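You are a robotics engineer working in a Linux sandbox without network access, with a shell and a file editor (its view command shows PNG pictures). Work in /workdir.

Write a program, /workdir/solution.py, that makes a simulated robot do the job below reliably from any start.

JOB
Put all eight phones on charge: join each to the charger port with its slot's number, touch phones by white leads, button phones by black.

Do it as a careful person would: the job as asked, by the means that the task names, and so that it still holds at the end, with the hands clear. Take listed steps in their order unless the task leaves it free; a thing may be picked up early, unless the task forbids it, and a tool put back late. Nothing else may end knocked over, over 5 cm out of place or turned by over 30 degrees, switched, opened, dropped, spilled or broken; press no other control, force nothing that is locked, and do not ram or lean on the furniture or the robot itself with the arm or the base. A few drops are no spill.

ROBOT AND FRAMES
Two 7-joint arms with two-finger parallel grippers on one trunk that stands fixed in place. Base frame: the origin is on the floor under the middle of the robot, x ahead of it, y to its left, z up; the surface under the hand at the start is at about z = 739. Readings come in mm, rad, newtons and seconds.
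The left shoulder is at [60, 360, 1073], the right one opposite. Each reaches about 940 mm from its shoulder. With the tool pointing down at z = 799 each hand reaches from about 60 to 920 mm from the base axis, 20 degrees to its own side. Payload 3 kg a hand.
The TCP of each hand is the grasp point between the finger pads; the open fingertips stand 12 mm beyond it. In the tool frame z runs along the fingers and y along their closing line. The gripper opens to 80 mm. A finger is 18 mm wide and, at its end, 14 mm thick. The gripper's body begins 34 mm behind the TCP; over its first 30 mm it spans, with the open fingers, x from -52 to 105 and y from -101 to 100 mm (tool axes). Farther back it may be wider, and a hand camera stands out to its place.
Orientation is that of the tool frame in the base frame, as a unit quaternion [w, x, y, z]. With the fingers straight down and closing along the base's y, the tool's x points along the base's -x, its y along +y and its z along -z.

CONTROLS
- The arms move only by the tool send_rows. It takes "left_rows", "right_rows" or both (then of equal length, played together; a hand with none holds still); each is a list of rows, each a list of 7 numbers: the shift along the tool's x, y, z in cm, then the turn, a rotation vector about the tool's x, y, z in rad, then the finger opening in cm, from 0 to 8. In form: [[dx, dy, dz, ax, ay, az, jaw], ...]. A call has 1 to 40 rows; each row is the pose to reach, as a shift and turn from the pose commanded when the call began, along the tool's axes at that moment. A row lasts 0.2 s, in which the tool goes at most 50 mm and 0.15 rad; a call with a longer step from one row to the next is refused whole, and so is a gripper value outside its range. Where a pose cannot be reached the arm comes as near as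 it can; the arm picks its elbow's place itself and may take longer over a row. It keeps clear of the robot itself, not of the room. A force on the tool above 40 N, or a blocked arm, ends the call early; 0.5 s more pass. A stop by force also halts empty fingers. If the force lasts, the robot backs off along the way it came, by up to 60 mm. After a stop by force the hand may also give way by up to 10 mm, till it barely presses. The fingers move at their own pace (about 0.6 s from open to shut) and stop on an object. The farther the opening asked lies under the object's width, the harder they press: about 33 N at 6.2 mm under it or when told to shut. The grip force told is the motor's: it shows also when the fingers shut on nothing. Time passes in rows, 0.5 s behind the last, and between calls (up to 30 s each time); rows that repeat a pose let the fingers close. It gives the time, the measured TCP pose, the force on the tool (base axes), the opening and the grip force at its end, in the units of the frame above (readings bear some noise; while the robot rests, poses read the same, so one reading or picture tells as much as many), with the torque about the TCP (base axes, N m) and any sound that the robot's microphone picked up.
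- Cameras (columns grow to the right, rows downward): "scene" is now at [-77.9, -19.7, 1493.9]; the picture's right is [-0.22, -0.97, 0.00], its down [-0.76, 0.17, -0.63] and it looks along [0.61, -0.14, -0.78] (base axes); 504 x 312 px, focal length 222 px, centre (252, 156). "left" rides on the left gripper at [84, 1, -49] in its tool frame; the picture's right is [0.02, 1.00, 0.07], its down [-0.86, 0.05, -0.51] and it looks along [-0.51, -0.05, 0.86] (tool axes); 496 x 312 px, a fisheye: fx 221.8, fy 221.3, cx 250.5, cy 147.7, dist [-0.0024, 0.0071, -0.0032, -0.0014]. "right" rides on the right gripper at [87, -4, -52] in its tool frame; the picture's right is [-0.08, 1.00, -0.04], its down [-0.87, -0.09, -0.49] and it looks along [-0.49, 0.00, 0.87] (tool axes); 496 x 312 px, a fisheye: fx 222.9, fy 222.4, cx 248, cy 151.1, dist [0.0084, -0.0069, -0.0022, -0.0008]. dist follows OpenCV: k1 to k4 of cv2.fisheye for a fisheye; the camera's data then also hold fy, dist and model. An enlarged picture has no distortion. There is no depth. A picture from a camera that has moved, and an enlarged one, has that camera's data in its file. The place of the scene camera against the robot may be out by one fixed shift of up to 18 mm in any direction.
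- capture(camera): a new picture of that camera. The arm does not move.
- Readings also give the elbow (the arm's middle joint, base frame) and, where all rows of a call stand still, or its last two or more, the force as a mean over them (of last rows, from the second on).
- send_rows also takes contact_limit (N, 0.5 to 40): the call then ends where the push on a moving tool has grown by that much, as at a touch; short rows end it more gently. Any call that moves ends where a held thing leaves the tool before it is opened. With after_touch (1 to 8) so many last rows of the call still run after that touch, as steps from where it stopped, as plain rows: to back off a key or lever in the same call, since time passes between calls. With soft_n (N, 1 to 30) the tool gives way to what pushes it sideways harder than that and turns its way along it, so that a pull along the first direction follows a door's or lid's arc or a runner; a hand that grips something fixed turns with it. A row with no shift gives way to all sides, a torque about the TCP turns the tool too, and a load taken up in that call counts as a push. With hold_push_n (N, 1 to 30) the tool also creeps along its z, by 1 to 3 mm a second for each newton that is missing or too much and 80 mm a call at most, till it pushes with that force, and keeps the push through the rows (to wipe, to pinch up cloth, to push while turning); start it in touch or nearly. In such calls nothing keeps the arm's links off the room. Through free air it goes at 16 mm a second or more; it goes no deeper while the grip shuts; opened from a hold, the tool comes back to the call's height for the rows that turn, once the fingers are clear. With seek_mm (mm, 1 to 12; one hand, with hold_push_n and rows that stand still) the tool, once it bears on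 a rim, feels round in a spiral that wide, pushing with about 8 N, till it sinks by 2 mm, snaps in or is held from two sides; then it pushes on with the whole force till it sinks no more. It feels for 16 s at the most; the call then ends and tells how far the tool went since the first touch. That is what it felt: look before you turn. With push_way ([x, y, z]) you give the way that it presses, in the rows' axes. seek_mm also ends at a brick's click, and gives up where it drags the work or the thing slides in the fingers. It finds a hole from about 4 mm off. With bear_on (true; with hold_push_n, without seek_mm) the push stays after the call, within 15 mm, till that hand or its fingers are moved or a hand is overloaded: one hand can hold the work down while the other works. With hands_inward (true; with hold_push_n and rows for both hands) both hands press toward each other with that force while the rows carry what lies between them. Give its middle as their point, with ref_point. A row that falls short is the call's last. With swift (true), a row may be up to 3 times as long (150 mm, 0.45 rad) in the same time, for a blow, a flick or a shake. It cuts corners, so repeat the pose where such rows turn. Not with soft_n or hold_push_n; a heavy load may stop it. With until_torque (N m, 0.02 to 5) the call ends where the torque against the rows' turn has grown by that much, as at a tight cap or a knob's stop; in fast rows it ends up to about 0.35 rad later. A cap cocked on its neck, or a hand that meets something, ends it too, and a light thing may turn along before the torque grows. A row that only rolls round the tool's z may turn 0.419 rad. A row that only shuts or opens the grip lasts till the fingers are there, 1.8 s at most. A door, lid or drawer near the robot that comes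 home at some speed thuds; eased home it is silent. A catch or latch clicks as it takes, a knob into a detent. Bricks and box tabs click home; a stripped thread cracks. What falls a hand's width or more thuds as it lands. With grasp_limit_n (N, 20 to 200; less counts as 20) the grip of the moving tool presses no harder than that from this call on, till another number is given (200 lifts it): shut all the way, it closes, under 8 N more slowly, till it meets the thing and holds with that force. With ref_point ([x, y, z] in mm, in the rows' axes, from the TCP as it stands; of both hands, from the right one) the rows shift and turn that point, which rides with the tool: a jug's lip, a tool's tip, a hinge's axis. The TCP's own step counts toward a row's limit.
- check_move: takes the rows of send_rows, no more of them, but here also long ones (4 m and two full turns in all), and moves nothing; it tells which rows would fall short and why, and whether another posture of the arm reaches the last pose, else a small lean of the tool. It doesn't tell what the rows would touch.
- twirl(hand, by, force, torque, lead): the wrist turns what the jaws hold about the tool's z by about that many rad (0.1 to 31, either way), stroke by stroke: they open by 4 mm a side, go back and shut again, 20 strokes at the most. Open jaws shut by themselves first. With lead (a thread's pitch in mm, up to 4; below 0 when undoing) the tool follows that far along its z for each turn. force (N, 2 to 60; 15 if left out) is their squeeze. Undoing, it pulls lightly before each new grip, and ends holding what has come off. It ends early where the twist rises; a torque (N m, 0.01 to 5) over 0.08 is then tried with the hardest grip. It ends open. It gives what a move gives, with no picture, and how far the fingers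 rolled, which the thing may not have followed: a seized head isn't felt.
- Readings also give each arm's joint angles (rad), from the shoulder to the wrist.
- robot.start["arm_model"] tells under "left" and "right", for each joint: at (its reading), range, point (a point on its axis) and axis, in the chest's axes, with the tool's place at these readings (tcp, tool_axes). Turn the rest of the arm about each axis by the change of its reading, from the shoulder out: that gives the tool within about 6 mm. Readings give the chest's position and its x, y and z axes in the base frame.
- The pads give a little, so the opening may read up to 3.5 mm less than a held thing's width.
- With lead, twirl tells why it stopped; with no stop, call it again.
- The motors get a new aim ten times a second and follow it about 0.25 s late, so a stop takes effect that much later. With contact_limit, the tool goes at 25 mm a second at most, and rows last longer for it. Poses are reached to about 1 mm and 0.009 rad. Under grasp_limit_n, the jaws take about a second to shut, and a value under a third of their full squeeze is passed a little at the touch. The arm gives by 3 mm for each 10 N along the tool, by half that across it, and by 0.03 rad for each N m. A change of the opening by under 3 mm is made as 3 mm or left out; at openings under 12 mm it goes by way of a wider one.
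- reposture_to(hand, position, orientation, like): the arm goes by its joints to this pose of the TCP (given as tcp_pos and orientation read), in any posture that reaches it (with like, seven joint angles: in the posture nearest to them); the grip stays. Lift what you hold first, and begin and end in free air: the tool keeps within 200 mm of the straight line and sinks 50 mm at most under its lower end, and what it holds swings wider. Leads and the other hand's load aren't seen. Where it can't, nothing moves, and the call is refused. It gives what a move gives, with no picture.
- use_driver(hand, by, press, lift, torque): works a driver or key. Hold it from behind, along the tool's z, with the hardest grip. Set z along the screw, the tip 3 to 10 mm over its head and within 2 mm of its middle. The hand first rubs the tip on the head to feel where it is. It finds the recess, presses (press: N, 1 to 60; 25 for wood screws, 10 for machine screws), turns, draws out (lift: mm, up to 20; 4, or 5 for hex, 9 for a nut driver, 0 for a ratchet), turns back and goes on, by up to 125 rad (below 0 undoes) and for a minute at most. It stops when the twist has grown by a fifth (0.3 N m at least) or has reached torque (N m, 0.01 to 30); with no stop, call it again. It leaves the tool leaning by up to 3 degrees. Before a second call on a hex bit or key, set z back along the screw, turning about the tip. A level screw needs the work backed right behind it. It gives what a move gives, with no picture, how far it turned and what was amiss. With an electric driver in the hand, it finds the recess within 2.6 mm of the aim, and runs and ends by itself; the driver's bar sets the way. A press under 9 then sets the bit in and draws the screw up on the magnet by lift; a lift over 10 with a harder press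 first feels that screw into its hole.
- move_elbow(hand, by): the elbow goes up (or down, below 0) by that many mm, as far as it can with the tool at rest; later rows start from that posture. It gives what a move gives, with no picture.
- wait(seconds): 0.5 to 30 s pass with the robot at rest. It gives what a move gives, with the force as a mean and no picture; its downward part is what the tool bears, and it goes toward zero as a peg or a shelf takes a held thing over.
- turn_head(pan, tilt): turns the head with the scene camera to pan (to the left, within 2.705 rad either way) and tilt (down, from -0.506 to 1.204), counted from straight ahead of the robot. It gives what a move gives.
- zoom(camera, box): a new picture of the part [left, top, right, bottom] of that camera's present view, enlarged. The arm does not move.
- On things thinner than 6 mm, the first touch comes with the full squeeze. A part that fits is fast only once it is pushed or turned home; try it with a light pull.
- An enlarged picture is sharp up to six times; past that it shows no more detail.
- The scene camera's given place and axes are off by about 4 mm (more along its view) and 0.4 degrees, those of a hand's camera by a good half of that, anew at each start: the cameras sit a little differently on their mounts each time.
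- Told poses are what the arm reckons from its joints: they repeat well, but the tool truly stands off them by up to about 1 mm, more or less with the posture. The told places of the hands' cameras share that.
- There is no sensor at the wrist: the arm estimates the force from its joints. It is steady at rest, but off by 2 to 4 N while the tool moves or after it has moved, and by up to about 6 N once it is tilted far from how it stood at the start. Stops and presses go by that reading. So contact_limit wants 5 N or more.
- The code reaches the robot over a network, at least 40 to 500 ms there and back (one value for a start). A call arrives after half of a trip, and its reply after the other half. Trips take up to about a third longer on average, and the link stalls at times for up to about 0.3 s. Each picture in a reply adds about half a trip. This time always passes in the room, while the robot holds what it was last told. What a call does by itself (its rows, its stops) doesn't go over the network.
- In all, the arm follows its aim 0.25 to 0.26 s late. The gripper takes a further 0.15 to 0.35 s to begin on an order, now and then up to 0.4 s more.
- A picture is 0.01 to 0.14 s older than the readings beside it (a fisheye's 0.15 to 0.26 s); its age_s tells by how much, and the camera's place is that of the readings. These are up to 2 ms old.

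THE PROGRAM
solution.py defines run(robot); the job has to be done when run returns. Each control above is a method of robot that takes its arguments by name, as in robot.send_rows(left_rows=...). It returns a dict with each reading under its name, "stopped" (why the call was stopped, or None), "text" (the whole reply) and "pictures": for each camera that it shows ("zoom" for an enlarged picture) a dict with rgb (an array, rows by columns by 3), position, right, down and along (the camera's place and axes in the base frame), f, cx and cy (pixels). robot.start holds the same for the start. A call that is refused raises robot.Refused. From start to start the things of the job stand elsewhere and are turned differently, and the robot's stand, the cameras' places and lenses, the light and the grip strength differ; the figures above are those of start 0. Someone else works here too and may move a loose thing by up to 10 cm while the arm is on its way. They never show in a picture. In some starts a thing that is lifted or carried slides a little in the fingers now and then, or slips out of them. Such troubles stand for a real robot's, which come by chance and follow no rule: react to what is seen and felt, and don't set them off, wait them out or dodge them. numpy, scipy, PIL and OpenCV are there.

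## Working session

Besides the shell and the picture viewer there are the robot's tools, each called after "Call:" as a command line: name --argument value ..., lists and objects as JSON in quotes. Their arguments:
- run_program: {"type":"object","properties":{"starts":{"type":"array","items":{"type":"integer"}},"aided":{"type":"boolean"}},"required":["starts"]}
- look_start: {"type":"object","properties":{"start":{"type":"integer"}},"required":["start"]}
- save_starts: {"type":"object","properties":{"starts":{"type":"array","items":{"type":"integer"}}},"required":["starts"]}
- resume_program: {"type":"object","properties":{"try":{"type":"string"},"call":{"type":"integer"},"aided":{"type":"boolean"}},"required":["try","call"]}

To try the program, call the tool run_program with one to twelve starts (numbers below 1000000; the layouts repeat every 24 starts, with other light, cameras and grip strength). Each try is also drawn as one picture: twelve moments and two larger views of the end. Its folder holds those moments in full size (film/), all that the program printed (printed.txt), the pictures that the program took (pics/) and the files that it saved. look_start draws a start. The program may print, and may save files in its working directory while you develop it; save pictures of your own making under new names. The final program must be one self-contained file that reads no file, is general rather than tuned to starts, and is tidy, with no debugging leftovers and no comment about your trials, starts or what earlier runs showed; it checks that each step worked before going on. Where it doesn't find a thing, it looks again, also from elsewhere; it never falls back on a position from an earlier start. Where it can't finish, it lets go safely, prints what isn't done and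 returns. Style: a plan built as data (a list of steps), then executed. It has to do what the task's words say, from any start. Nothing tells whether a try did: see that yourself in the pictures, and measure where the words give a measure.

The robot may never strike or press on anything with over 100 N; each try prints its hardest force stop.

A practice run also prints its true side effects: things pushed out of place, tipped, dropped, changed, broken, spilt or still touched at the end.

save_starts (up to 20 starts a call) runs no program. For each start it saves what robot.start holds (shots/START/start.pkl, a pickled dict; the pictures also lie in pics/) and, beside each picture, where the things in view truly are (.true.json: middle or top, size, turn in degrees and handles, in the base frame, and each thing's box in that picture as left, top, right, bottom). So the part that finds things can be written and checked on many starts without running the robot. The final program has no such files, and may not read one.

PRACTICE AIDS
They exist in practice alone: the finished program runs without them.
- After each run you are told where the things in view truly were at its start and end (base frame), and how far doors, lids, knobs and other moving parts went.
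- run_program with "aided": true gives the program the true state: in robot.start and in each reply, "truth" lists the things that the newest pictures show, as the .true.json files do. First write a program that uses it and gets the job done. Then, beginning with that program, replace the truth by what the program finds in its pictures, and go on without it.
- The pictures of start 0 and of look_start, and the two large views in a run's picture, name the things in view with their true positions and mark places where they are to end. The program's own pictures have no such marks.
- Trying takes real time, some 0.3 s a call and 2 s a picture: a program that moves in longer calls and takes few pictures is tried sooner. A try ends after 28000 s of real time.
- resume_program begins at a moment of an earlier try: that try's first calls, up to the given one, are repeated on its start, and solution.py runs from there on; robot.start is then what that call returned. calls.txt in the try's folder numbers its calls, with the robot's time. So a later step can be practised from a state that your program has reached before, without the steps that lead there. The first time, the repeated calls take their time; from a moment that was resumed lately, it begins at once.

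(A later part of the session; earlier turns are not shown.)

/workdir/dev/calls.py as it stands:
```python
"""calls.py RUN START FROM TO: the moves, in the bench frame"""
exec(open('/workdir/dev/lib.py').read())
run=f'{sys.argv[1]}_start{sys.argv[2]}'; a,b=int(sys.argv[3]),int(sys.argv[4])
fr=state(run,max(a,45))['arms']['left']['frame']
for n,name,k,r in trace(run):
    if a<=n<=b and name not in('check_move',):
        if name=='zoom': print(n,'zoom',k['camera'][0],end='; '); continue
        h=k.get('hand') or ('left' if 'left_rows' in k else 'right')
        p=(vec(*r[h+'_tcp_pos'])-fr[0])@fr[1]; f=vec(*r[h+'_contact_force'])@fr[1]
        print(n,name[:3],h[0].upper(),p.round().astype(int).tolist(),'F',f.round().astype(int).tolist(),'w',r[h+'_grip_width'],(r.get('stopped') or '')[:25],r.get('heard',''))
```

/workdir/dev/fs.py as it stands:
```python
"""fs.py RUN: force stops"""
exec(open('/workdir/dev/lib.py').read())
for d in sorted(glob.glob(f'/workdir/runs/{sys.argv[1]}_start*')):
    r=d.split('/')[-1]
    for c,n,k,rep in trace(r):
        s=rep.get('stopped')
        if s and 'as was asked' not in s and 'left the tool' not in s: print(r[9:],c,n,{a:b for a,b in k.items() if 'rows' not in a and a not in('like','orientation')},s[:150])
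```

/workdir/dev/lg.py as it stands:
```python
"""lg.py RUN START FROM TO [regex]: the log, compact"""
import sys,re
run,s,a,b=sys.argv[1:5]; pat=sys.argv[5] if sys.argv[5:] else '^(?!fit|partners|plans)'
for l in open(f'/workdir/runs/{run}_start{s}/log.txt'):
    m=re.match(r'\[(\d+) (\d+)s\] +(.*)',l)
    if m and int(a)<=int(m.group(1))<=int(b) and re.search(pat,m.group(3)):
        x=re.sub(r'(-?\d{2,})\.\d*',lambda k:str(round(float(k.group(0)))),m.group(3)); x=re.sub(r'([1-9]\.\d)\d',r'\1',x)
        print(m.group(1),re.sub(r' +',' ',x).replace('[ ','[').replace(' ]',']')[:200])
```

```bash
cd /workdir; python dev/sum.py 047; python dev/fs.py 047; cat runs/047_start*/printed.txt | head; ls runs/047_start95 | head -20
```

```text
84 (2713s): #8@42 C P #7@215 C P #6@387 m C P #5@614 mm C ROLLED@826 REFUSED@830 P #4@878 C P #3@1051 C P #2@1215 m C P #1@1433 sm C ROLLED@1630 P2
85 (2762s): #8@41 C r P #7@213 m REFUSED@283+ C r P #6@427 m C P #5@645 m C P #4@865 m C P #3@1081 m C ROLLED@1235 P #2@1287 m ROLLED@1367+ r C2 REFUSED@1498+ !1510:HOLD P2 #1@1620 m ROLLED@1694+ REFUSED@1704+ !1716:HOLD C !1859:HOLD P
86 (2957s): #8@42 STOPPED@72 !72:STOP C P #7@254 C P #6@425 m C P #5@646 m C P #4@869 mmm r C P2 #3@1165 C ROLLED@1284 REFUSED@1292 r P #2@1339 m r C P #1@1558 s C P
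87 (3376s): #8@42 m C P #7@263 r C P #6@430 m C P #5@647 m C P #4@864 C r !1074:NOGO FORCE@1078 s P #3@1210 REFUSED@1262 r C P #2@1384 m REFUSED@1491+ C ROLLED@1553 P #1@1609 m r C2 ROLLED@1807 P4
88 (2373s): #8@40 C P #7@212 r C P #6@378 m C2 P #5@610 m C REFUSED@745 P #4@831 m C ROLLED@985 P #3@1036 m ROLLED@1097 C P #2@1238 m C ROLLED@1405 P #1@1457 m r C ROLLED@1622 REFUSED@1630 P
89 (3180s): #8@42 C P #7@227 C P #6@397 mm C P #5@668 m C P #4@900 m !919:HOLD m ROLLED@981 C P #3@1120 mm r C P #2@1356 mm REFUSED@1508 C P #1@1625 mmm ROLLED@1772 REFUSED@1788 C P
90 (2858s): #8@41 C P #7@216 C P #6@385 m C P #5@602 m ROLLED@679 C r P #4@823 C P #3@992 mm C r P #2@1223 m C ROLLED@1387 REFUSED@1395 P #1@1441 m C ROLLED@1598 P
91 (2533s): #8@42 r C SHORT@142 P #7@223 STOPPED@248 !248:STOP r C P #6@421 m C P #5@642 m C P #4@862 REFUSED@900 C4 P #3@1095 m C r P #2@1283 m C ROLLED@1449 REFUSED@1457 P #1@1502 mm C ROLLED@1698 REFUSED@1706 r P
92 (2498s): #8@42 C P #7@220 m r C SHORT@357 P #6@434 m C P #5@650 m C P #4@864 C P #3@1033 C P #2@1200 m C ROLLED@1366 P #1@1427 m REFUSED@1532+ C ROLLED@1592 P
93 (2663s): #8@42 r C P #7@213 C P #6@380 m C P #5@603 m C P #4@817 C r P #3@994 m C ROLLED@1154 P2 #2@1229 m C ROLLED@1399 REFUSED@1406 r P5 #1@1540 m r C r P2
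94 (2999s): #8@37 C P #7@212 C P #6@377 m C P #5@597 m r C P #4@817 C P #3@985 m REFUSED@1038 r C P #2@1177 m C ROLLED@1343 REFUSED@1351 r P #1@1396 m C ROLLED@1562 P
95 (2888s): #8@42 C SHORT@131 ROLLED@162 P #7@212 m ROLLED@272 REFUSED@285 !296:HOLD m C P #6@529 m r C P #5@745 m C P #4@959 mmm C P #3@1241 ROLLED@1265 C SHORT@1424+ r PRESS@1469 #2@1483 m C4 ROLLED@1652 REFUSED@1660 P #1@1706 mm REFUSED@1845 C ROLLED@1906 P
86 1635 send_rows {'contact_limit': 6} stopped in row 16 (left hand): the force on the tool passed its limit at 40 N (the readings are from after the stop); the commanded pose is now the me
89 1769 send_rows {'contact_limit': 6} stopped in row 12 (left hand): the force on the tool passed its limit at 40 N (the readings are from after the stop); the commanded pose is now the me
93 1613 send_rows {'contact_limit': 6} stopped in row 18 (left hand): the force on the tool passed its limit at 40 N (the readings are from after the stop); the commanded pose is now the me
95 1064 send_rows {'contact_limit': 8} stopped in row 11 (right hand): the force on the tool passed its limit at 40 N (the readings are from after the stop); the commanded pose is now the m
calls.txt
chartL0050.png
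chartL0142.png
chartL0219.png
chartL0256.png
chartL0317.png
chartL0370.png
chartL0459.png
chartL0536.png
chartL0580.png
chartL0677.png
chartL0753.png
chartL0801.png
chartL0890.png
chartL0967.png
chartL1009.png
chartL1034.png
chartL1078.png
chartL1172.png
chartL1248.png
```

```bash
cd /workdir && ls runs/047_start88 | grep -v -E "^(chart|fit|lie|state)"; ls runs/047_start88/film; ls runs/047_start88/pics | tail -12; python dev/lg.py 047 88 1036 1238
```

```text
calls.txt
film
film.png
log.txt
pics
printed.txt
solution.py
trace.pkl
00_0s.png
01_58s.png
02_142s.png
03_226s.png
04_351s.png
05_533s.png
06_817s.png
07_1006s.png
08_1242s.png
09_1530s.png
10_2089s.png
11_2378s.png
991_zoom.json
991_zoom.png
992_zoom.json
992_zoom.png
995_zoom.json
995_zoom.png
996_zoom.json
996_zoom.png
998_zoom.json
998_zoom.png
999_zoom.json
999_zoom.png
1036 STEP connect 3
1045 identify white 12 0.94 is 12 0.58 0.67 [250 179 7.9] [-66 -7. 4.3]
1046 identify white 12 0.86 is 16 0.67 0.44 [213 161 5.4] [-65 5.1 4.4]
1046 plugs [(16, 213, 161, -65, 4, 0.86), (12, 250, 179, -66, 4, 0.94)]
1046 far end [-88 245 0.]
1046 front 16 [213 161 5.4] -65 [(0, -37), (0, -31), (0, -22), (0, -22), (0, -18)]
1049 reach left white 16 [183 226 5.4] -64 hold 72 2.8 0 to [-85 270 12]
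1049 move_lead left white 16 
1053 touch 1.0 [0.35 0.54 0.9]
1055 closed left None 1.6 38 [0.44 0.65 0.7]
1081 identify white 16 0.96 is 16 0.64 0.50 [-108 222 7.4] [-107 -4.6 0.73]
1082 identify white 12 0.95 is 12 0.61 0.67 [-4.5 371 6.6] [7.3 -0.87 -83]
1082 plugs [(16, -108, 222, -107, 1, 0.96), (12, -5, 371, 7, -83, 0.95)]
1082 far end [-100 193 0.]
1082 front 16 [-108 222 7.4] -107 [(0, 44), (0, 47), (0, 57), (0, 57), (0, 64)]
1085 reach left white 16 [-108 220 7.4] -107 hold -2.0 0 -0.10 to [-99 223 452]
1090 lies white 16 0.96 is 16 0.62 0.40 [-107 222 6.7] [-108 -1.1 21]
1090 lies white 16 0.96 is 16 0.62 0.40 [-107 222 6.7] [-108 -1.1 21]
1094 touch 1.7 [0.14 0.62 0.5]
1096 closed left 16 17 38 [0.68 1.1 -0.5]
1097 ROLLED 18
1109 offered [-120 152 435] 17 [-0.01 -0.27 0.5 2.2 1.3 1.1 -1.1]
1114 closed right 16 15 38 [0.5 -2.9 -1.2]
1132 watch 1.4 [37 227 178] [-0.52 0.73 1.0 2.0 -0.07 0.49 -1.4]
1136 mouth [0.24 -0.94 0.74] 0.28
1136 mouth [-0.46 -0.01 0.2] 0.44
1140 mouth [0.24 -0.94 0.74] 0.30
1140 mouth [-0.46 -0.01 0.2] 0.44
1146 probe (0, 0) 2.7 [-0.48 0.76 6.] [0.06 -0.36 -2.7]
1147 push 3.6 [-0.22 -0.83 13] 15
1148 push 4.5 [-1.1 -0.92 18] 15
1149 push 6.9 [-0.81 -0.89 18] 15
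1150 push 9.0 [-1.0 -1.2 18] 15
1151 SEATED 16 (0, 0) 9.0 20 [0.28 -0.01 -9.0]
1172 identify white 12 0.97 is 12 0.61 0.68 [-105 210 6.6] [119 -0.72 3.1]
1172 plugs [(12, -105, 210, 119, 3, 0.97)]
1172 free end [-105 210 6.6] 119 off [-4.8 17 6.6]
1172 front 12 [-105 210 6.6] 119 [(0, 76), (0, 34), (0, 50), (0, 12), (0, 38)]
1174 reach left white 12 [-106 212 6.6] 119 hold -2.0 0 -0.10 to [-99 224 247]
1179 lies white 12 0.97 is 12 0.42 0.59 [-103 209 5.7] [121 8.6 1.5]
1179 lies white 12 0.97 is 12 0.36 0.59 [-103 209 5.6] [121 8.7 1.6]
1183 touch 1.5 [0.56 0.46 0.5]
1185 closed left 12 11 38 [0.44 1.5 1.2]
1193 offered [-120 152 230] 11 [-0.67 0.72 1.2 2.2 0.78 0.89 -1.2]
1199 closed right 12 12 38 [0.99 -3.8 -1.7]
1214 watch 1.4 [163 149 298] [-0.3 0.87 1.0 1.6 -0.06 0.3 -2.1]
1218 mouth [0.14 0.38 0.35] 0.56
1218 mouth [-0. -0.04 0.08] 0.63
1221 mouth [0.59 -0.8 1.2] 0.56
1221 mouth [-0.08 -0.1 0.22] 0.60
1227 probe (0, 0) 1.8 [-0.99 2.8 8.2] [0.02 -0.03 -1.8]
1228 push 2.7 [-0.63 0.24 13] 12
1229 push 5.6 [-0.38 0.77 12] 12
1230 SEATED 12 (0, 0) 6.0 13 [0.23 -0.11 -6.0]
1238 STEP connect 2
```

```bash
cd /workdir && cat dev/zv.py; python dev/calls.py 047 88 1670 1690; ls runs/047_start88/pics | sort -n | tail -8
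```

```text
"""zv.py RUN COLS SIZE start:call,call: the latest enlarged pictures up to these calls"""
exec(open('/workdir/dev/lib.py').read())
run,cols,size=sys.argv[1],int(sys.argv[2]),int(sys.argv[3]); ims=[]
for a in sys.argv[4:]:
    s,cs=a.split(':'); r=f'{run}_start{s}'
    z=[t[0] for t in trace(r) if t[1]=='zoom']
    files=sorted(glob.glob(f'/workdir/runs/{r}/pics/*_zoom.png'),key=lambda f:int(os.path.basename(f).split('_')[0])); files=files[len(files)-len(z):]
    for c in (cs.split(',') if cs!='all' else z):
        n=max(k for k in z if k<=int(c)); im=cv2.imread(files[z.index(n)])[:,:,::-1]; k=size/max(im.shape[:2])
        ims.append(label(255*(cv2.resize(im,None,fx=k,fy=k,interpolation=cv2.INTER_AREA)/255.)**.7,f'{s}:{n}'))
save(tile(ims,cols))
1670 sen R [161, 132, 186] F [-1, -1, 3] w 14.6  
1671 sen R [141, 132, 189] F [0, -1, 3] w 14.6  
1672 rep L [48, 466, 436] F [1, -1, 1] w 17.2  
1673 rep L [-262, 816, 443] F [1, -1, 0] w 17.2  
1674 sen R [112, 142, 323] F [-1, -2, 0] w 14.6  
1675 sen R [86, 142, 359] F [0, -1, 1] w 14.6  
1676 zoom s; 1677 rep R [60, 72, 422] F [-1, -2, 1] w 14.6  
1678 rep R [-131, -464, 442] F [-1, -1, 1] w 14.6  
1679 zoom s; 1680 zoom s; 1681 zoom s; 1682 zoom s; 1751_zoom.json
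1751_zoom.png
1752_zoom.json
1752_zoom.png
1753_zoom.json
1753_zoom.png
1754_zoom.json
1754_zoom.png
```

```bash
cd /workdir && python dev/zv.py 047 2 700 88:1679,1682,1237,1456
```

```text
(no output)
```

View /workdir/pics/a.png

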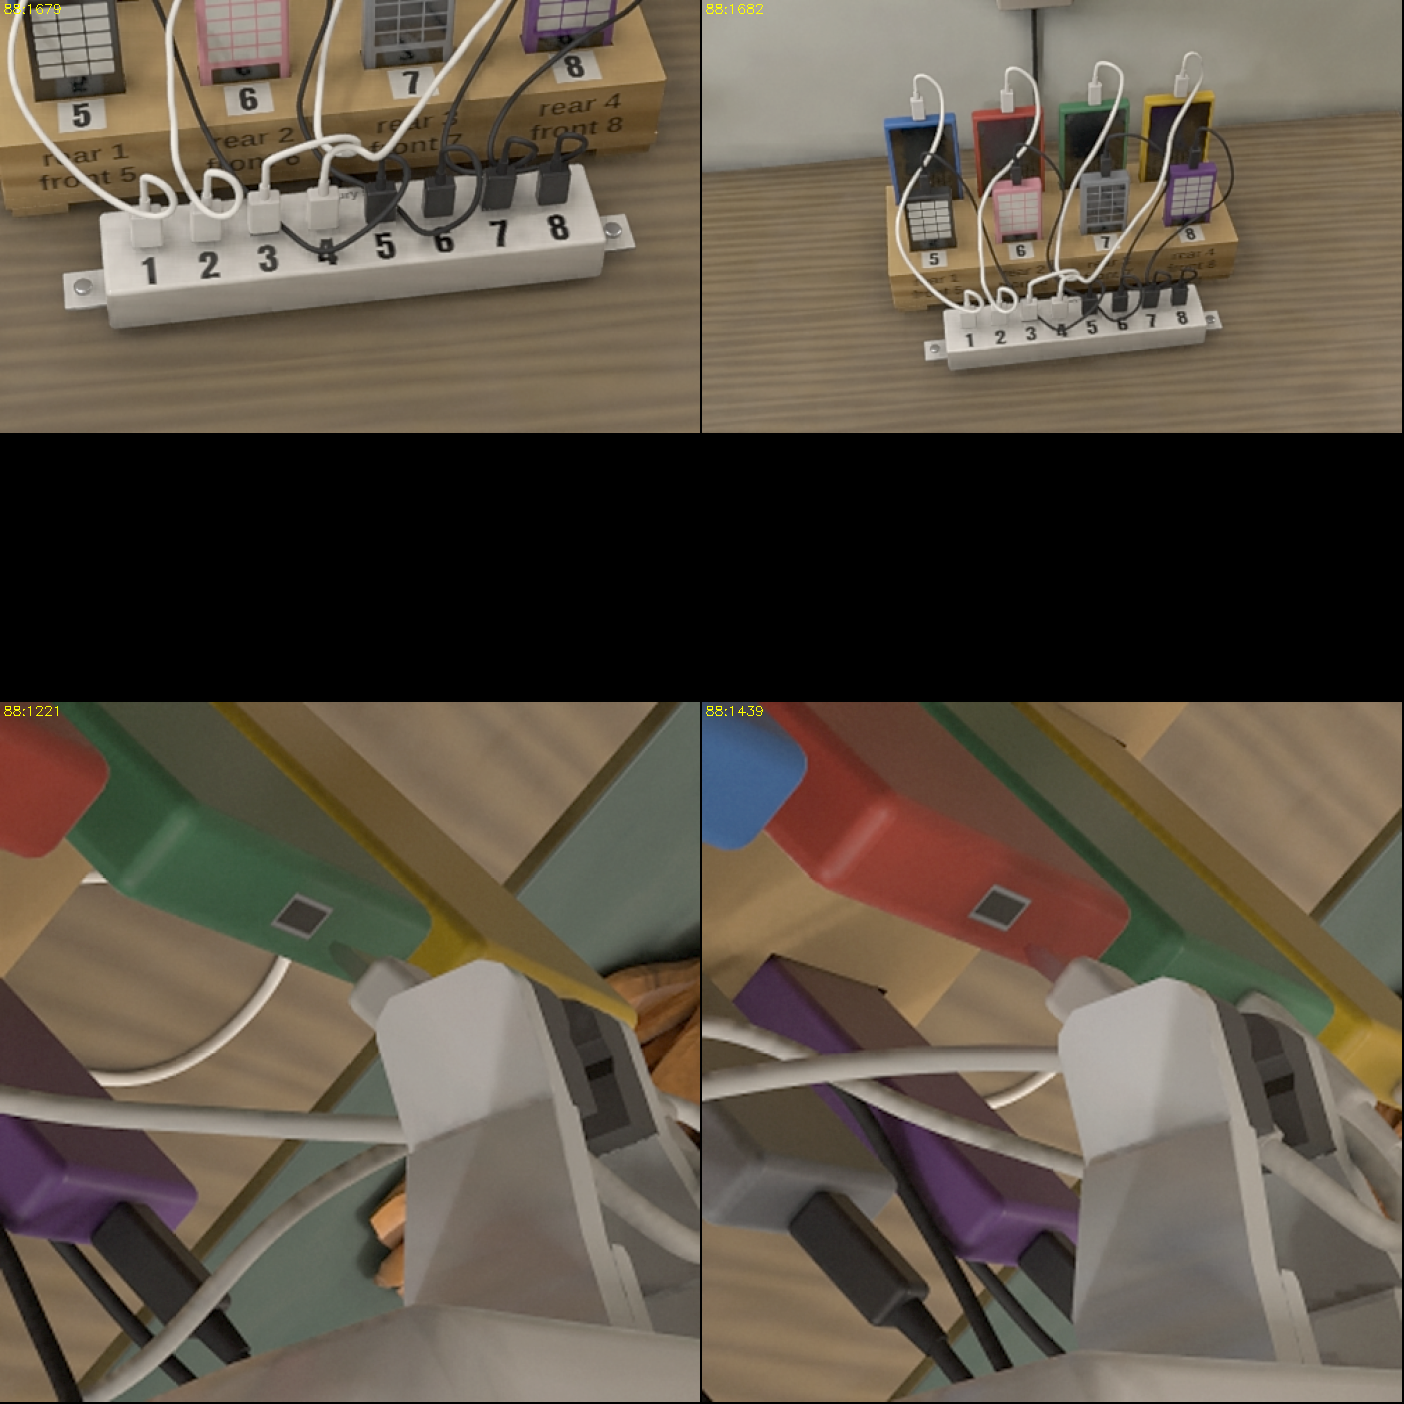

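```bash
cd /workdir && grep -n "CHARGER_PLUG =\|PHONE_PLUGS =" -A2 parts/*.py | head; for s in 84 85 86 87 88 89 90 91 92 93 94 95; do echo -n "$s: "; grep SEATED runs/047_start$s/log.txt | awk '{printf "%s:%s/%s  ", $4, $7, $8}'; echo; done
```

```text
parts/20_model.py:40:CHARGER_PLUG = Kind(16, 9, 12, 4.5, 0, 9, np.vstack([oblong(5.6, 13.2), oblong(7, 14.6)]))
parts/20_model.py:41:PHONE_PLUGS = {"white": Kind(12.5, 7, 8.3, 2.6, 0, 6, np.vstack([oblong(3.4, 9), oblong(5.2, 10.8)])),
parts/20_model.py-42-               "black": Kind(9.5, 9, 3.3, 3.3, 1.65, 14, np.vstack([circle(4.4), circle(6.2)]))}
parts/20_model.py-43-COLOURS = {n: "white" if n <= 4 else "black" for n in SOCKETS}
84: 16:9.12/15.00  9.50:14.30/10.90  16:9.18/13.90  9.50:14.11/19.50  16:8.92/21.60  9.50:14.05/14.80  16:9.23/22.10  9.50:13.83/17.90  16:9.19/13.10  12.50:6.07/23.10  16:9.17/14.80  12.50:5.96/13.40  16:9.30/20.40  12.50:5.21/17.30  16:8.81/16.70  12.50:6.28/10.20  
85: 16:9.17/12.70  9.50:14.26/20.50  16:9.36/24.70  9.50:14.16/19.70  16:9.30/20.90  9.50:13.84/18.30  16:8.98/21.10  9.50:14.32/9.40  16:9.12/21.40  12.50:6.10/19.20  16:9.52/15.50  12.50:5.79/17.40  16:8.80/19.40  12.50:5.53/18.80  16:9.19/18.50  12.50:6.04/16.50  
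86: 16:8.87/14.80  9.50:14.11/17.80  16:9.06/23.30  9.50:13.78/22.00  16:8.70/15.70  9.50:14.00/13.60  16:8.99/21.70  9.50:14.08/16.10  16:7.84/24.70  12.50:5.54/23.90  16:9.90/10.80  12.50:5.84/20.20  16:9.53/14.60  12.50:6.55/16.70  16:9.24/11.70  12.50:5.92/17.50  
87: 16:8.98/13.20  9.50:14.49/15.20  16:9.38/15.50  9.50:14.25/16.70  16:8.95/15.70  9.50:13.94/18.50  16:9.41/23.10  9.50:14.19/14.40  16:8.63/21.50  12.50:5.77/7.80  16:9.23/22.10  12.50:6.13/13.90  16:8.98/23.40  12.50:5.61/22.20  16:9.96/16.40  12.50:5.48/11.90  
88: 16:9.14/16.60  9.50:14.47/20.40  16:9.37/22.80  9.50:14.32/20.00  16:9.06/17.40  9.50:14.04/18.80  16:9.07/21.00  9.50:14.06/17.50  16:9.23/14.60  12.50:6.23/14.10  16:9.01/20.30  12.50:6.05/13.00  16:9.16/15.80  12.50:6.95/17.40  16:8.49/19.40  12.50:6.15/21.70  
89: 16:9.02/20.50  9.50:13.99/17.10  16:9.12/22.90  9.50:14.45/17.10  16:9.29/20.20  9.50:14.04/23.50  16:8.97/23.30  9.50:14.17/17.90  16:8.94/13.10  12.50:5.74/16.00  16:7.68/25.90  12.50:5.52/15.70  16:9.44/19.30  12.50:5.71/21.40  16:9.19/20.90  12.50:5.24/24.90  
90: 16:9.22/23.60  9.50:14.37/9.70  16:9.44/13.60  9.50:14.16/11.20  16:9.41/18.40  9.50:13.85/13.30  16:8.86/25.80  9.50:13.56/25.30  16:10.52/17.10  12.50:5.54/14.40  16:9.08/18.10  12.50:6.29/18.20  16:9.20/21.10  12.50:5.85/24.30  16:8.59/21.70  12.50:5.80/18.80  
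91: 16:9.38/23.60  9.50:13.82/15.10  16:9.70/20.60  9.50:14.57/19.20  16:9.27/15.70  9.50:13.87/15.00  16:9.00/16.90  9.50:13.89/11.80  16:9.30/16.60  12.50:5.93/22.40  16:9.34/19.90  12.50:5.97/15.90  16:8.80/17.20  12.50:5.76/19.50  16:9.10/15.30  12.50:5.76/17.90  
92: 16:9.22/15.40  9.50:14.64/22.90  16:8.90/21.10  9.50:14.78/20.10  16:9.56/15.00  9.50:14.35/15.60  16:9.21/24.20  9.50:14.32/21.60  16:9.11/15.00  12.50:6.77/23.70  16:9.28/20.50  12.50:5.81/16.60  16:9.27/16.90  12.50:6.11/21.10  16:9.19/8.40  12.50:5.60/19.60  
93: 16:9.41/24.00  9.50:14.08/12.90  16:9.54/16.50  9.50:14.18/23.10  16:8.89/21.30  9.50:14.77/20.30  16:9.09/22.60  9.50:14.26/16.00  16:9.65/16.80  12.50:6.11/20.90  16:8.87/14.90  12.50:5.77/13.80  16:9.09/14.90  12.50:5.46/29.60  16:9.32/31.20  12.50:5.50/20.40  
94: 16:8.67/17.00  9.50:14.30/14.30  16:9.46/18.40  9.50:14.28/16.20  16:9.03/15.30  9.50:14.19/19.00  16:7.55/26.60  9.50:14.18/17.70  16:9.00/23.80  12.50:5.52/16.00  16:9.22/21.70  12.50:5.22/17.30  16:9.36/14.70  12.50:5.09/15.30  16:9.10/14.40  12.50:5.58/19.80  
95: 16:9.20/19.10  9.50:14.20/16.00  16:9.49/23.60  9.50:14.73/17.60  16:10.00/18.30  9.50:14.40/19.40  16:9.00/13.20  9.50:14.33/16.80  16:8.89/20.40  12.50:4.85/18.70  16:9.20/14.70  16:9.27/13.90  12.50:6.20/14.40  16:9.00/14.80  12.50:5.70/18.50  
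```

```bash
cd /workdir && python dev/lg.py 047 88 1238 1682 "mouth|SEATED|FORCE|HEARD|HOOK"; python dev/calls.py 047 88 1146 1238 | cut -c1-110
```

```text
1355 mouth [0.23 -1.0 0.73] 0.68
1355 mouth [-0.2 0.03 0.02] 0.65
1359 mouth [0.29 -0.56 0.81] 0.63
1359 mouth [-0.2 0.08 -0.09] 0.59
1370 SEATED 16 (0, 0) 9.1 16 [0.01 0.35 -9.1]
1436 mouth [0.45 -0.48 1.1] 0.53
1436 mouth [-0.11 -0.16 0.36] 0.66
1439 mouth [0.42 -0.27 1.0] 0.51
1439 mouth [0.2 -0.17 0.26] 0.63
1449 SEATED 12 (0, 0) 6.9 17 [0.73 -0.19 -6.9]
1570 mouth [0.27 -0.92 0.85] 0.68
1570 mouth [-0.03 -0.04 0.09] 0.66
1574 mouth [0.33 -0.76 0.74] 0.61
1574 mouth [-0.03 -0.04 0.09] 0.49
1587 SEATED 16 (0, 0) 8.4 19 [-0.1 0.21 -8.4]
1654 mouth [0.32 -0.15 0.84] 0.50
1654 mouth [0.2 -0.13 0.18] 0.62
1657 mouth [0.18 -0.41 0.79] 0.42
1657 mouth [0.13 -0.08 0.12] 0.60
1668 SEATED 12 (0, 0) 6.1 22 [0.9 0.29 -6.1]
1146 sen R [-4, 44, 63] F [0, 1, 9] w 15.0  
1147 sen R [-4, 44, 62] F [0, -1, 13] w 15.0  
1148 sen R [-4, 44, 62] F [-1, -1, 17] w 15.0  
1149 sen R [-4, 44, 59] F [-1, -1, 18] w 15.0  
1150 sen R [-4, 44, 57] F [-1, -1, 18] w 15.0  snap
1151 sen R [-4, 44, 57] F [-2, -1, 24] w 15.0  
1152 sen R [-4, 44, 57] F [-1, -2, 11] w 15.0  
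1153 sen R [-3, 45, 55] F [-1, -1, 3] w 18.0  
1154 sen R [-33, 45, 60] F [0, 0, 3] w 18.0  
1155 rep L [-31, 503, 421] F [2, 0, 0] w 26.5  
1156 rep L [-262, 817, 442] F [1, 1, 0] w 26.5  
1157 sen R [-33, 57, 60] F [0, -1, 3] w 38.0  
1158 sen R [-33, 69, 60] F [-1, -1, 3] w 59.0  
1159 sen R [-33, 81, 60] F [0, -1, 4] w 80.0  
1160 sen R [-59, 94, 194] F [0, -1, 0] w 80.0  
1161 sen R [-62, 160, 320] F [-1, -1, 0] w 80.0  
1162 sen R [-63, 170, 340] F [1, -2, 0] w 80.0  
1163 rep R [-140, 229, 435] F [0, -2, 1] w 80.0  
1164 rep R [-137, 134, 442] F [0, -1, -2] w 80.0  
1165 rep R [-132, -464, 442] F [1, 0, 0] w 80.0  
1166 rep L [0, 216, 390] F [1, 0, 1] w 26.5  
1167 zoom l; 1168 zoom l; 1169 zoom l; 1170 zoom l; 1171 zoom l; 1172 zoom l; 1173 rep L [-106, 213, 113] F [1
1176 sen L [-58, 176, 83] F [0, 0, 1] w 69.6  
1177 zoom l; 1178 sen L [-106, 212, 83] F [1, -1, 0] w 69.6  
1179 zoom l; 1180 sen L [-106, 212, 83] F [1, -1, 1] w 21.4  
1181 sen L [-104, 211, 25] F [0, 1, 1] w 21.4  
1182 sen L [-105, 211, 16] F [0, 1, 1] w 21.4  
1183 sen L [-105, 212, 14] F [1, 0, 0] w 21.4 stopped in row 18 (left h 
1184 sen L [-105, 212, 14] F [1, 1, 1] w 21.4  
1185 sen L [-105, 211, 14] F [0, 2, 1] w 11.4  
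1186 sen L [-106, 211, 113] F [1, 0, -1] w 11.3  
1187 rep L [-104, 211, 113] F [0, 1, -1] w 11.3  
1188 rep L [-109, 192, 152] F [1, 1, 0] w 11.3  
1189 rep L [-115, 172, 191] F [0, 0, 0] w 11.3  
1190 rep L [-120, 153, 230] F [0, 0, -1] w 11.3  
1191 rep L [-119, 155, 231] F [0, 1, 0] w 11.3  
1192 rep L [-118, 158, 232] F [1, 0, 0] w 11.3  
1193 rep L [-117, 161, 233] F [2, 0, 1] w 11.3  
1194 rep R [-128, -82, 326] F [1, -3, -3] w 80.0  
1195 rep R [-125, 86, 226] F [0, -3, -1] w 80.0  
1197 sen R [-125, 86, 226] F [1, -3, -2] w 27.0  
1198 sen R [-103, 139, 243] F [1, -4, -2] w 27.0  
1199 sen R [-103, 139, 243] F [1, -4, -2] w 11.8  
1200 sen L [-117, 161, 232] F [1, -1, 1] w 21.4  
1201 sen L [-89, 221, 254] F [1, -2, 0] w 21.4  
1202 rep L [-89, 352, 210] F [1, -1, 0] w 21.4  
1203 rep L [-262, 817, 442] F [1, 1, 0] w 21.4  
1204 rep R [-126, 86, 225] F [1, -2, -2] w 11.8  
1205 rep R [-124, 108, 227] F [1, -4, -2] w 11.8  
1206 rep R [-122, 130, 229] F [1, -2, 0] w 11.8  
1207 rep R [-120, 152, 229] F [1, -1, 0] w 11.8  
1208 rep R [-70, 103, 241] F [0, -1, 0] w 11.8  
1209 rep R [-20, 54, 252] F [-1, 1, 0] w 11.8  
1210 rep R [58, 5, 252] F [-1, -1, 0] w 11.8  
1211 rep R [137, -44, 252] F [-1, -1, 3] w 11.8  
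1212 sen R [137, -44, 252] F [0, -1, 3] w 11.8  
1213 rep L [85, 273, 360] F [0, 0, 1] w 21.4  
1214 rep L [163, 149, 298] F [1, 0, 1] w 21.4  
1215 zoom l; 1216 sen R [157, -45, 207] F [1, 0, 2] w 11.8  
1217 zoom r; 1218 zoom l; 1219 sen R [167, -45, 200] F [-1, -1, 2] w 11.8  
1220 zoom r; 1221 zoom l; 1222 sen R [174, -21, 206] F [-2, -1, 2] w 11.8  
1223 sen R [175, -21, 193] F [0, -1, 3] w 11.8  
1224 sen R [162, -58, 194] F [0, 0, 2] w 11.8  
1225 sen R [166, -46, 195] F [0, -2, 2] w 11.8  
1226 sen R [166, -45, 194] F [0, -2, 3] w 11.8  
1227 sen R [166, -45, 191] F [-1, 1, 11] w 11.8  
1228 sen R [166, -45, 190] F [-1, 0, 13] w 11.8  
1229 sen R [166, -45, 187] F [0, 1, 12] w 11.8  snap
1230 sen R [166, -45, 186] F [-1, 1, 16] w 11.8  
1231 sen R [165, -45, 186] F [1, 1, 7] w 11.8  
1232 sen R [165, -44, 184] F [0, 0, 2] w 14.6  
1233 sen R [145, -44, 189] F [1, -2, 2] w 14.8  
1234 rep L [-40, 560, 477] F [1, 1, 0] w 21.4  
1235 rep L [-262, 817, 442] F [0, 0, -1] w 21.4  
1236 sen R [116, -34, 321] F [0, -1, 0] w 14.6  
1237 sen R [91, -34, 357] F [-1, -1, -1] w 14.6  
1238 zoom s; 
```

```bash
cd /workdir && python dev/zv.py 047 3 560 88:1352,1354,1359,1567,1569,1573
```

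```text
(no output)
```

View /workdir/pics/a.png

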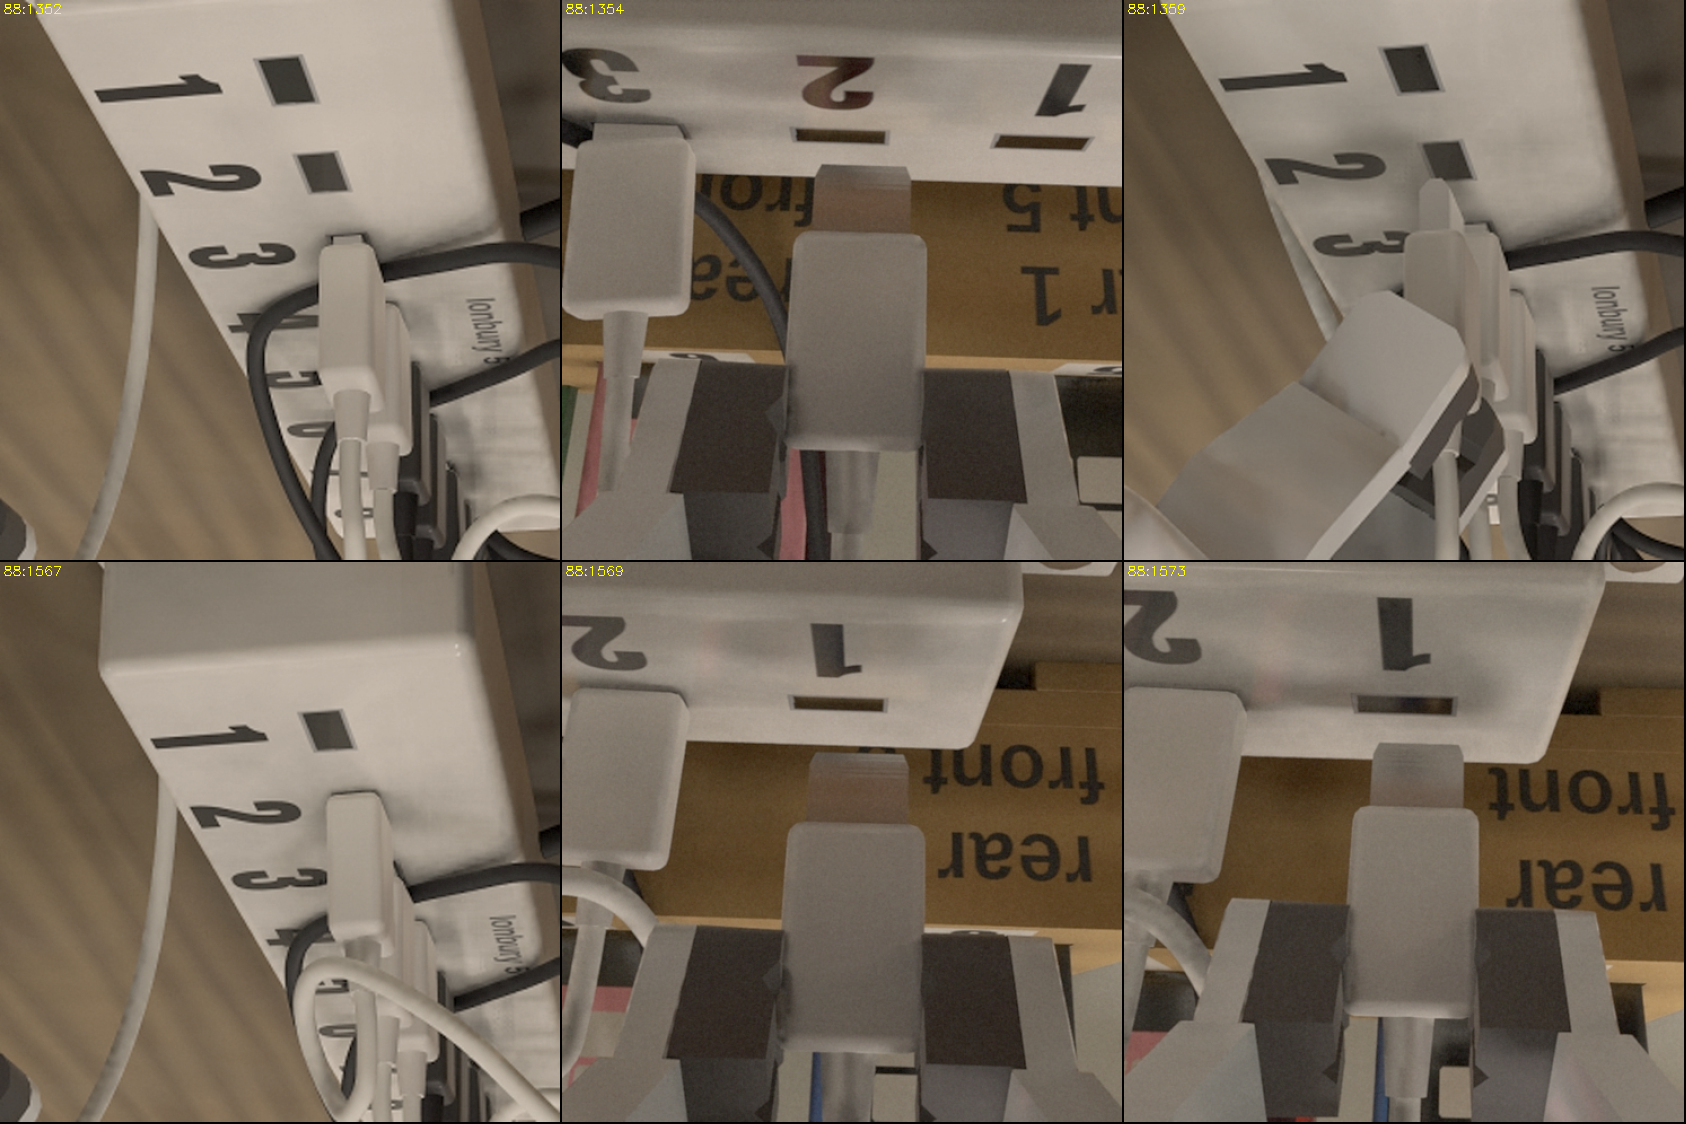

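```bash
cd /workdir && cat dev/x_hook.py; cat parts/20_model.py; sed -n 1,200p parts/50_arm.py
```

```text
def run(robot):
    robot, job, first = dev_start(robot)
    job.index = first
    L, R = job.arms
    R.jaw = 0
    ins = Insertion(R, CHARGER_PLUG, PORTS[5])
    ins.let_go()
    note("out", R.position)
    robot.zoom(camera="scene", box=[170, 80, 334, 200])
# ---------------------------------------------------------------- the equipment

BENCH_HEIGHT = 739.0
BENCH_TOP = np.array([[-180, -458], [308, 450]], float)
CHARGER_TOP = 30.0
PORTS = {n: vec(0, 135 - 30 * n, CHARGER_TOP) for n in range(1, 9)}
SOCKETS = {n: vec(164, 220 - 88 * n, 161) if n <= 4 else vec(92, 572 - 88 * n, 127)
           for n in range(1, 9)}

CHARGER = [box((-31, -128, 0), (25, 128, 30)), box((-14, -152, 0), (12, 152, 7))]
RACK = box((53, -179, 0), (199, 179, 55))
PHONES = [box((84, -158, 0), (100, 158, 127)), box((157, -170, 0), (171, 170, 161))]
MAINS_CORD = box((20, -8, 0), (310, 8, 12))
FIXTURES = [*CHARGER, RACK, *PHONES,
            box((302, -2000, 0), (900, 2000, 2000)),    # wall
            box((265, -50, 180), (900, 50, 300)),       # wall outlet
            box((-200, 448, 0), (900, 2000, 25)),       # the neighbour's mat
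            box((150, 500, 0), (900, 2000, 330)),       # the neighbour's board
            box((-400, -2000, 0), (900, -540, 90))]     # things on the next table
OVER_PHONES = box((80, -145, 0), (175, 145, 200))
WITH_CORDS = [*FIXTURES, box((-40, -130, 0), (60, 130, 130)), box((30, -160, 0), (190, 160, 230))]

BODY, SLEEVE, CORD = 24.0, 8.0, 365.0
BODY_ROUND = 1.3
FOLD = BODY + SLEEVE + CORD / 2   # a cord keeps a bend this far behind a plug's front


@dataclass(eq=False)
class Kind:
    """A kind of plug. Its frame lies where the pin leaves the body, with x toward the tip."""
    width: float
    thick: float
    pin_width: float
    pin_thick: float
    pin_round: float
    pin: float
    rim: np.ndarray


CHARGER_PLUG = Kind(16, 9, 12, 4.5, 0, 9, np.vstack([oblong(5.6, 13.2), oblong(7, 14.6)]))
PHONE_PLUGS = {"white": Kind(12.5, 7, 8.3, 2.6, 0, 6, np.vstack([oblong(3.4, 9), oblong(5.2, 10.8)])),
               "black": Kind(9.5, 9, 3.3, 3.3, 1.65, 14, np.vstack([circle(4.4), circle(6.2)]))}
COLOURS = {n: "white" if n <= 4 else "black" for n in SOCKETS}
LANDMARKS = ([(place, CHARGER_PLUG.rim) for place in PORTS.values()]
             + [(place, PHONE_PLUGS[COLOURS[n]].rim) for n, place in SOCKETS.items()])


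@dataclass(eq=False)
class Plug:
    """A plug that lies on the bench."""
    kind: Kind
    colour: str
    place: np.ndarray
    yaw: float
    likeness: float = 1.0
    pitch: float = 0.0
    roll: float = 0.0
    crossings: tuple = ()   # how far behind it other leads lie on its cord

    @property
    def pose(self):
        return self.place, turn(EZ * self.yaw) @ turn(EY * self.pitch) @ turn(EX * self.roll)

    @property
    def on_edge(self):
        return not self.kind.pin_round and abs(np.sin(self.roll)) > 0.75

    def at(self, ahead):
        return self.place + ahead * heading(self.yaw)


# ---------------------------------------------------------------- moving an arm

BASE = (np.zeros(3), np.eye(3))
PARKED = vec(-0.75, -0.45, 0, 2.25, 0, 1.35, 0)


def rest_of_robot(own, other, frame):
    """What one arm keeps out of: trunk, head, the arms' bases and the parked other arm."""
    origin, axes = frame
    trunk = [(-150, 0, z, 35) for z in range(800, 1500, 60)] + [(-105, 0, 1490, 70)]
    balls = [ball((vec(*place) - origin) @ axes, radius) for *place, radius in trunk]
    balls += [ball(linkage.points[0] - drop * EZ, 105) for linkage in (own, other) for drop in range(0, 321, 80)]
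    tcp, _, points, joint_axes = other.forward(PARKED[None])
    links = other.link_centres(points, joint_axes)[0]
    balls += [ball(shoulder + 60 * EZ, 165) for shoulder in links[:2]] + [ball(tcp[0] + 70 * EZ, 170)]
    return balls + [ball(centre, radius + 45) for centre, radius in zip(links, Linkage.LINK_RADII)]


def distinct(postures, costs, apart, most):
    """Indices of the cheapest postures that differ from each other."""
    kept, open_costs = [], costs.copy()
    while len(kept) < most and np.isfinite(open_costs).any():
        kept.append(open_costs.argmin())
        open_costs[np.abs(postures - postures[kept[-1]]).max(1) < apart] = np.inf
    return kept


@dataclass
class Way:
    """A hand's poses: an exact path in to where it takes hold, then free air, then an exact path."""
    opening: list
    through: list
    ending: list
    lifts: bool = True   # or else it stays on the bench, and its ending is all of it


class Arm:
    """One arm with its camera, commanded in its own estimate of the bench frame."""

    def __init__(self, robot, name):
        self.robot, self.name = robot, name
        self.side = 1 if name == "left" else -1
        self.other = None
        self.reply = robot.start
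        self.jaw = 80.0
        self.heard = ""
        self.mount_error = np.zeros(6)
        self.sight_errors = [0 * EZ], [0 * EZ]   # how far off the camera has seen sockets, and ports
        self.random = np.random.default_rng(0)
        self.set_frame(BASE)
        self.lens = robot.start["pictures"][name]
        camera = View(self.lens, BASE)
        self.lens_place = (camera.place - self.position) @ self.tool
        self.lens_axes = self.tool.T @ camera.axes

    def set_frame(self, frame):
        start = self.robot.start
        chest = vec(*start["chest position"])
        self.frame = frame
        self.linkage = Linkage(start["arm_model"][self.name], chest, frame)
        self.position, self.tool = self.measured()
        other = Linkage(start["arm_model"]["right" if self.side > 0 else "left"], chest, frame)
        self.body = rest_of_robot(self.linkage, other, frame)

    def reading(self, what):
        return np.array(self.reply[f"{self.name}_{what}"], float)

    def measured(self):
        origin, axes = self.frame
        tool = Rotation.from_quat(np.roll(self.reading("orientation"), -1)).as_matrix()
        return (self.reading("tcp_pos") - origin) @ axes, axes.T @ tool

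    @property
    def joints(self):
        return self.reading("joint angles")

    @property
    def opening(self):
        return float(self.reading("grip_width"))

    @property
    def force(self):
        return self.reading("contact_force") @ self.frame[1]

    @property
    def camera_place(self):
        return self.position + self.tool @ self.lens_place

    def look(self, point, radius):
        """An enlarged view of the surroundings of a point."""
        seen = ((point - self.position) @ self.tool - self.lens_place) @ self.lens_axes
        off_axis = np.arctan2(np.hypot(*seen[:2]), seen[2])
        pixel = vec(self.lens["cx"], self.lens["cy"]) + self.lens["f"] * off_axis * unit(seen[:2])
        half = self.lens["f"] * np.arctan(radius / np.linalg.norm(seen))
        size = vec(*self.lens["rgb"].shape[1::-1])
        box = np.r_[np.clip(pixel - half, 0, size - 30), np.clip(pixel + half, 30, size)]
        reply = self.robot.zoom(camera=self.name, box=[int(round(v)) for v in box])
        return View(reply["pictures"]["zoom"], self.frame, self.mount_error)

    def rows(self, poses):
        rows, twist = [], np.zeros(3)
        for place, tool in poses:
            least = rotvec_of(self.tool.T @ tool)
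            twist = min(least, least - 2 * np.pi * unit(least), key=lambda way: np.linalg.norm(way - twist))
            rows.append([*(place - self.position) @ self.tool / 10, *twist, self.jaw / 10])
        return {f"{self.name}_rows": np.array(rows).tolist()}

    def follow(self, poses, pace=20.0, jaw=None, rest=0, **options):
        """Go straight from pose to pose, at so many mm a row; False if stopped on the way."""
        self.jaw = self.jaw if jaw is None else jaw
        track = in_steps([(self.position, self.tool), *poses], pace, 0.11)[1:]
        track += track[-1:] * rest
        for first in range(0, len(track), 24):
            part = track[first:first + 24]
            self.reply = self.robot.send_rows(**self.rows(part), **options)
            self.heard += self.reply.get("heard", "")
            if self.reply["stopped"] or "out of reach" in self.reply["text"]:
                if not self.reply["stopped"]: note("SHORT", self.reply["text"][:200], self.joints)  # dev
                self.position, self.tool = self.measured()
                return False
            self.position, self.tool = part[-1]
        return True

    def glide(self, *places, **options):
        return self.follow([(place, self.tool) for place in places or [self.position]], **options)

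    def swing(self, q):
        """Go by the joints to a posture; False if refused or stopped."""
        position, tool = self.linkage.pose(q)
        origin, axes = self.frame
        quaternion = np.roll(Rotation.from_matrix(axes @ tool).as_quat(), 1)
        try:
            self.reply = self.robot.reposture_to(
                hand=self.name, position=(origin + axes @ position).tolist(),
                orientation=quaternion.tolist(), like=q.tolist())
        except self.robot.Refused:
            note("  from", self.name, self.joints, "to", q, position)  # dev
            self.reply = {**self.reply, "stopped": None}
            return False
        self.heard += self.reply.get("heard", "")
        self.position, self.tool = self.measured() if self.reply["stopped"] else (position, tool)
        return not self.reply["stopped"]

    def spheres(self, q):
        tcp, tool, points, axes = self.linkage.forward(q)
        centres = np.concatenate([self.linkage.link_centres(points, axes), placed(HAND, tcp, tool)], 1)
        return centres, np.r_[Linkage.LINK_RADII, HAND[:, 3]]

    def bulk(self):
        """The arm as it stands, as obstacles for the other one."""
        centres, radii = self.spheres(self.joints[None])
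        balls = [ball(centre, radius + 8) for centre, radius in zip(centres[0], radii) if radius > 15]
        gripper = [vec(0, y, -70) for y in (-72, -24, 24, 72)] + [vec(0, 0, -25)]
        return balls + [ball(self.position + self.tool @ place, 40) for place in gripper]

    def rooms(self, q, obstacles):
        """The gaps of each posture to the bench, to each obstacle and to the robot with its other arm parked."""
        centres, radii = self.spheres(q)
        links = np.arange(len(radii)) < len(Linkage.LINK_RADII)
        padded = radii + 10 * links
        rooms = [(centres[..., 2] - padded).min(1) + 3, *gaps(centres, padded, obstacles),
                 gap(centres[:, links], radii[links], [OVER_PHONES])]
        centres, radii = centres[:, radii > 15], radii[radii > 15]
        from_shoulder = np.linalg.norm(centres[:, None, 8:] - centres[:, :2, None], axis=-1)
        rooms += [(from_shoulder - radii[8:]).min((1, 2)) - 93, gap(centres[:, 4:], radii[4:], self.body)]
        return np.column_stack(rooms)

    def room(self, q, obstacles):
        return self.rooms(q, obstacles).min(1)

    def strains(self, q, track, obstacles=FIXTURES, least_room=0):
        """How hard rows along the track would be from each posture; endless if they would fail."""
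        worst = np.zeros(len(q))
        for pose in track if len(q) else ():
            was, (q, good) = q, self.linkage.inverse(q, *pose, 6)
            good &= (np.abs(q - was).max(1) < 0.7) & (self.room(q, obstacles) > least_room)
            worst = np.maximum(worst, np.where(good, self.linkage.strain(q), np.inf))
            if np.isinf(worst).all():
                break
        return worst

    def postures(self, poses, obstacles=FIXTURES):
        """Postures at the first pose from which rows lead on through the rest, the handiest first."""
        linkage, track = self.linkage, in_steps(poses, 40, 0.25)
        if min(hand_gap(pose, obstacles) for pose in track) <= 0:
            return np.zeros((0, 7))
        seeds = np.vstack([self.joints, self.joints + self.random.normal(0, 0.7, (24, 7)),
                           self.random.uniform(linkage.low, linkage.high, (70, 7))]).clip(linkage.low, linkage.high)
        q = np.vstack([q[good] for q, good in (linkage.inverse(seeds, *track[0], 35, ease) for ease in (0, 0.1))])
        costs = 8 * self.strains(q, track, obstacles) + np.linalg.norm(q - self.joints, axis=1)
        return q[distinct(q, costs, 0.25, 20)]

    def plans(self, way, last=None):
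        """Chains of postures from where the way's opening begins to where its ending does, and their costs."""
        linkage = self.linkage
        if not len(self.postures(way.opening[-1:])):
            return np.zeros((0, 1, 7)), vec()
        last = self.postures(way.ending) if last is None else last[None]
        chains, costs = last[:, None], self.strains(last, in_steps(way.ending, 40, 0.25), least_room=-6)
        stations = in_steps([way.opening[0], *way.through, way.ending[0]], 125, 0.55)[:-1]
```

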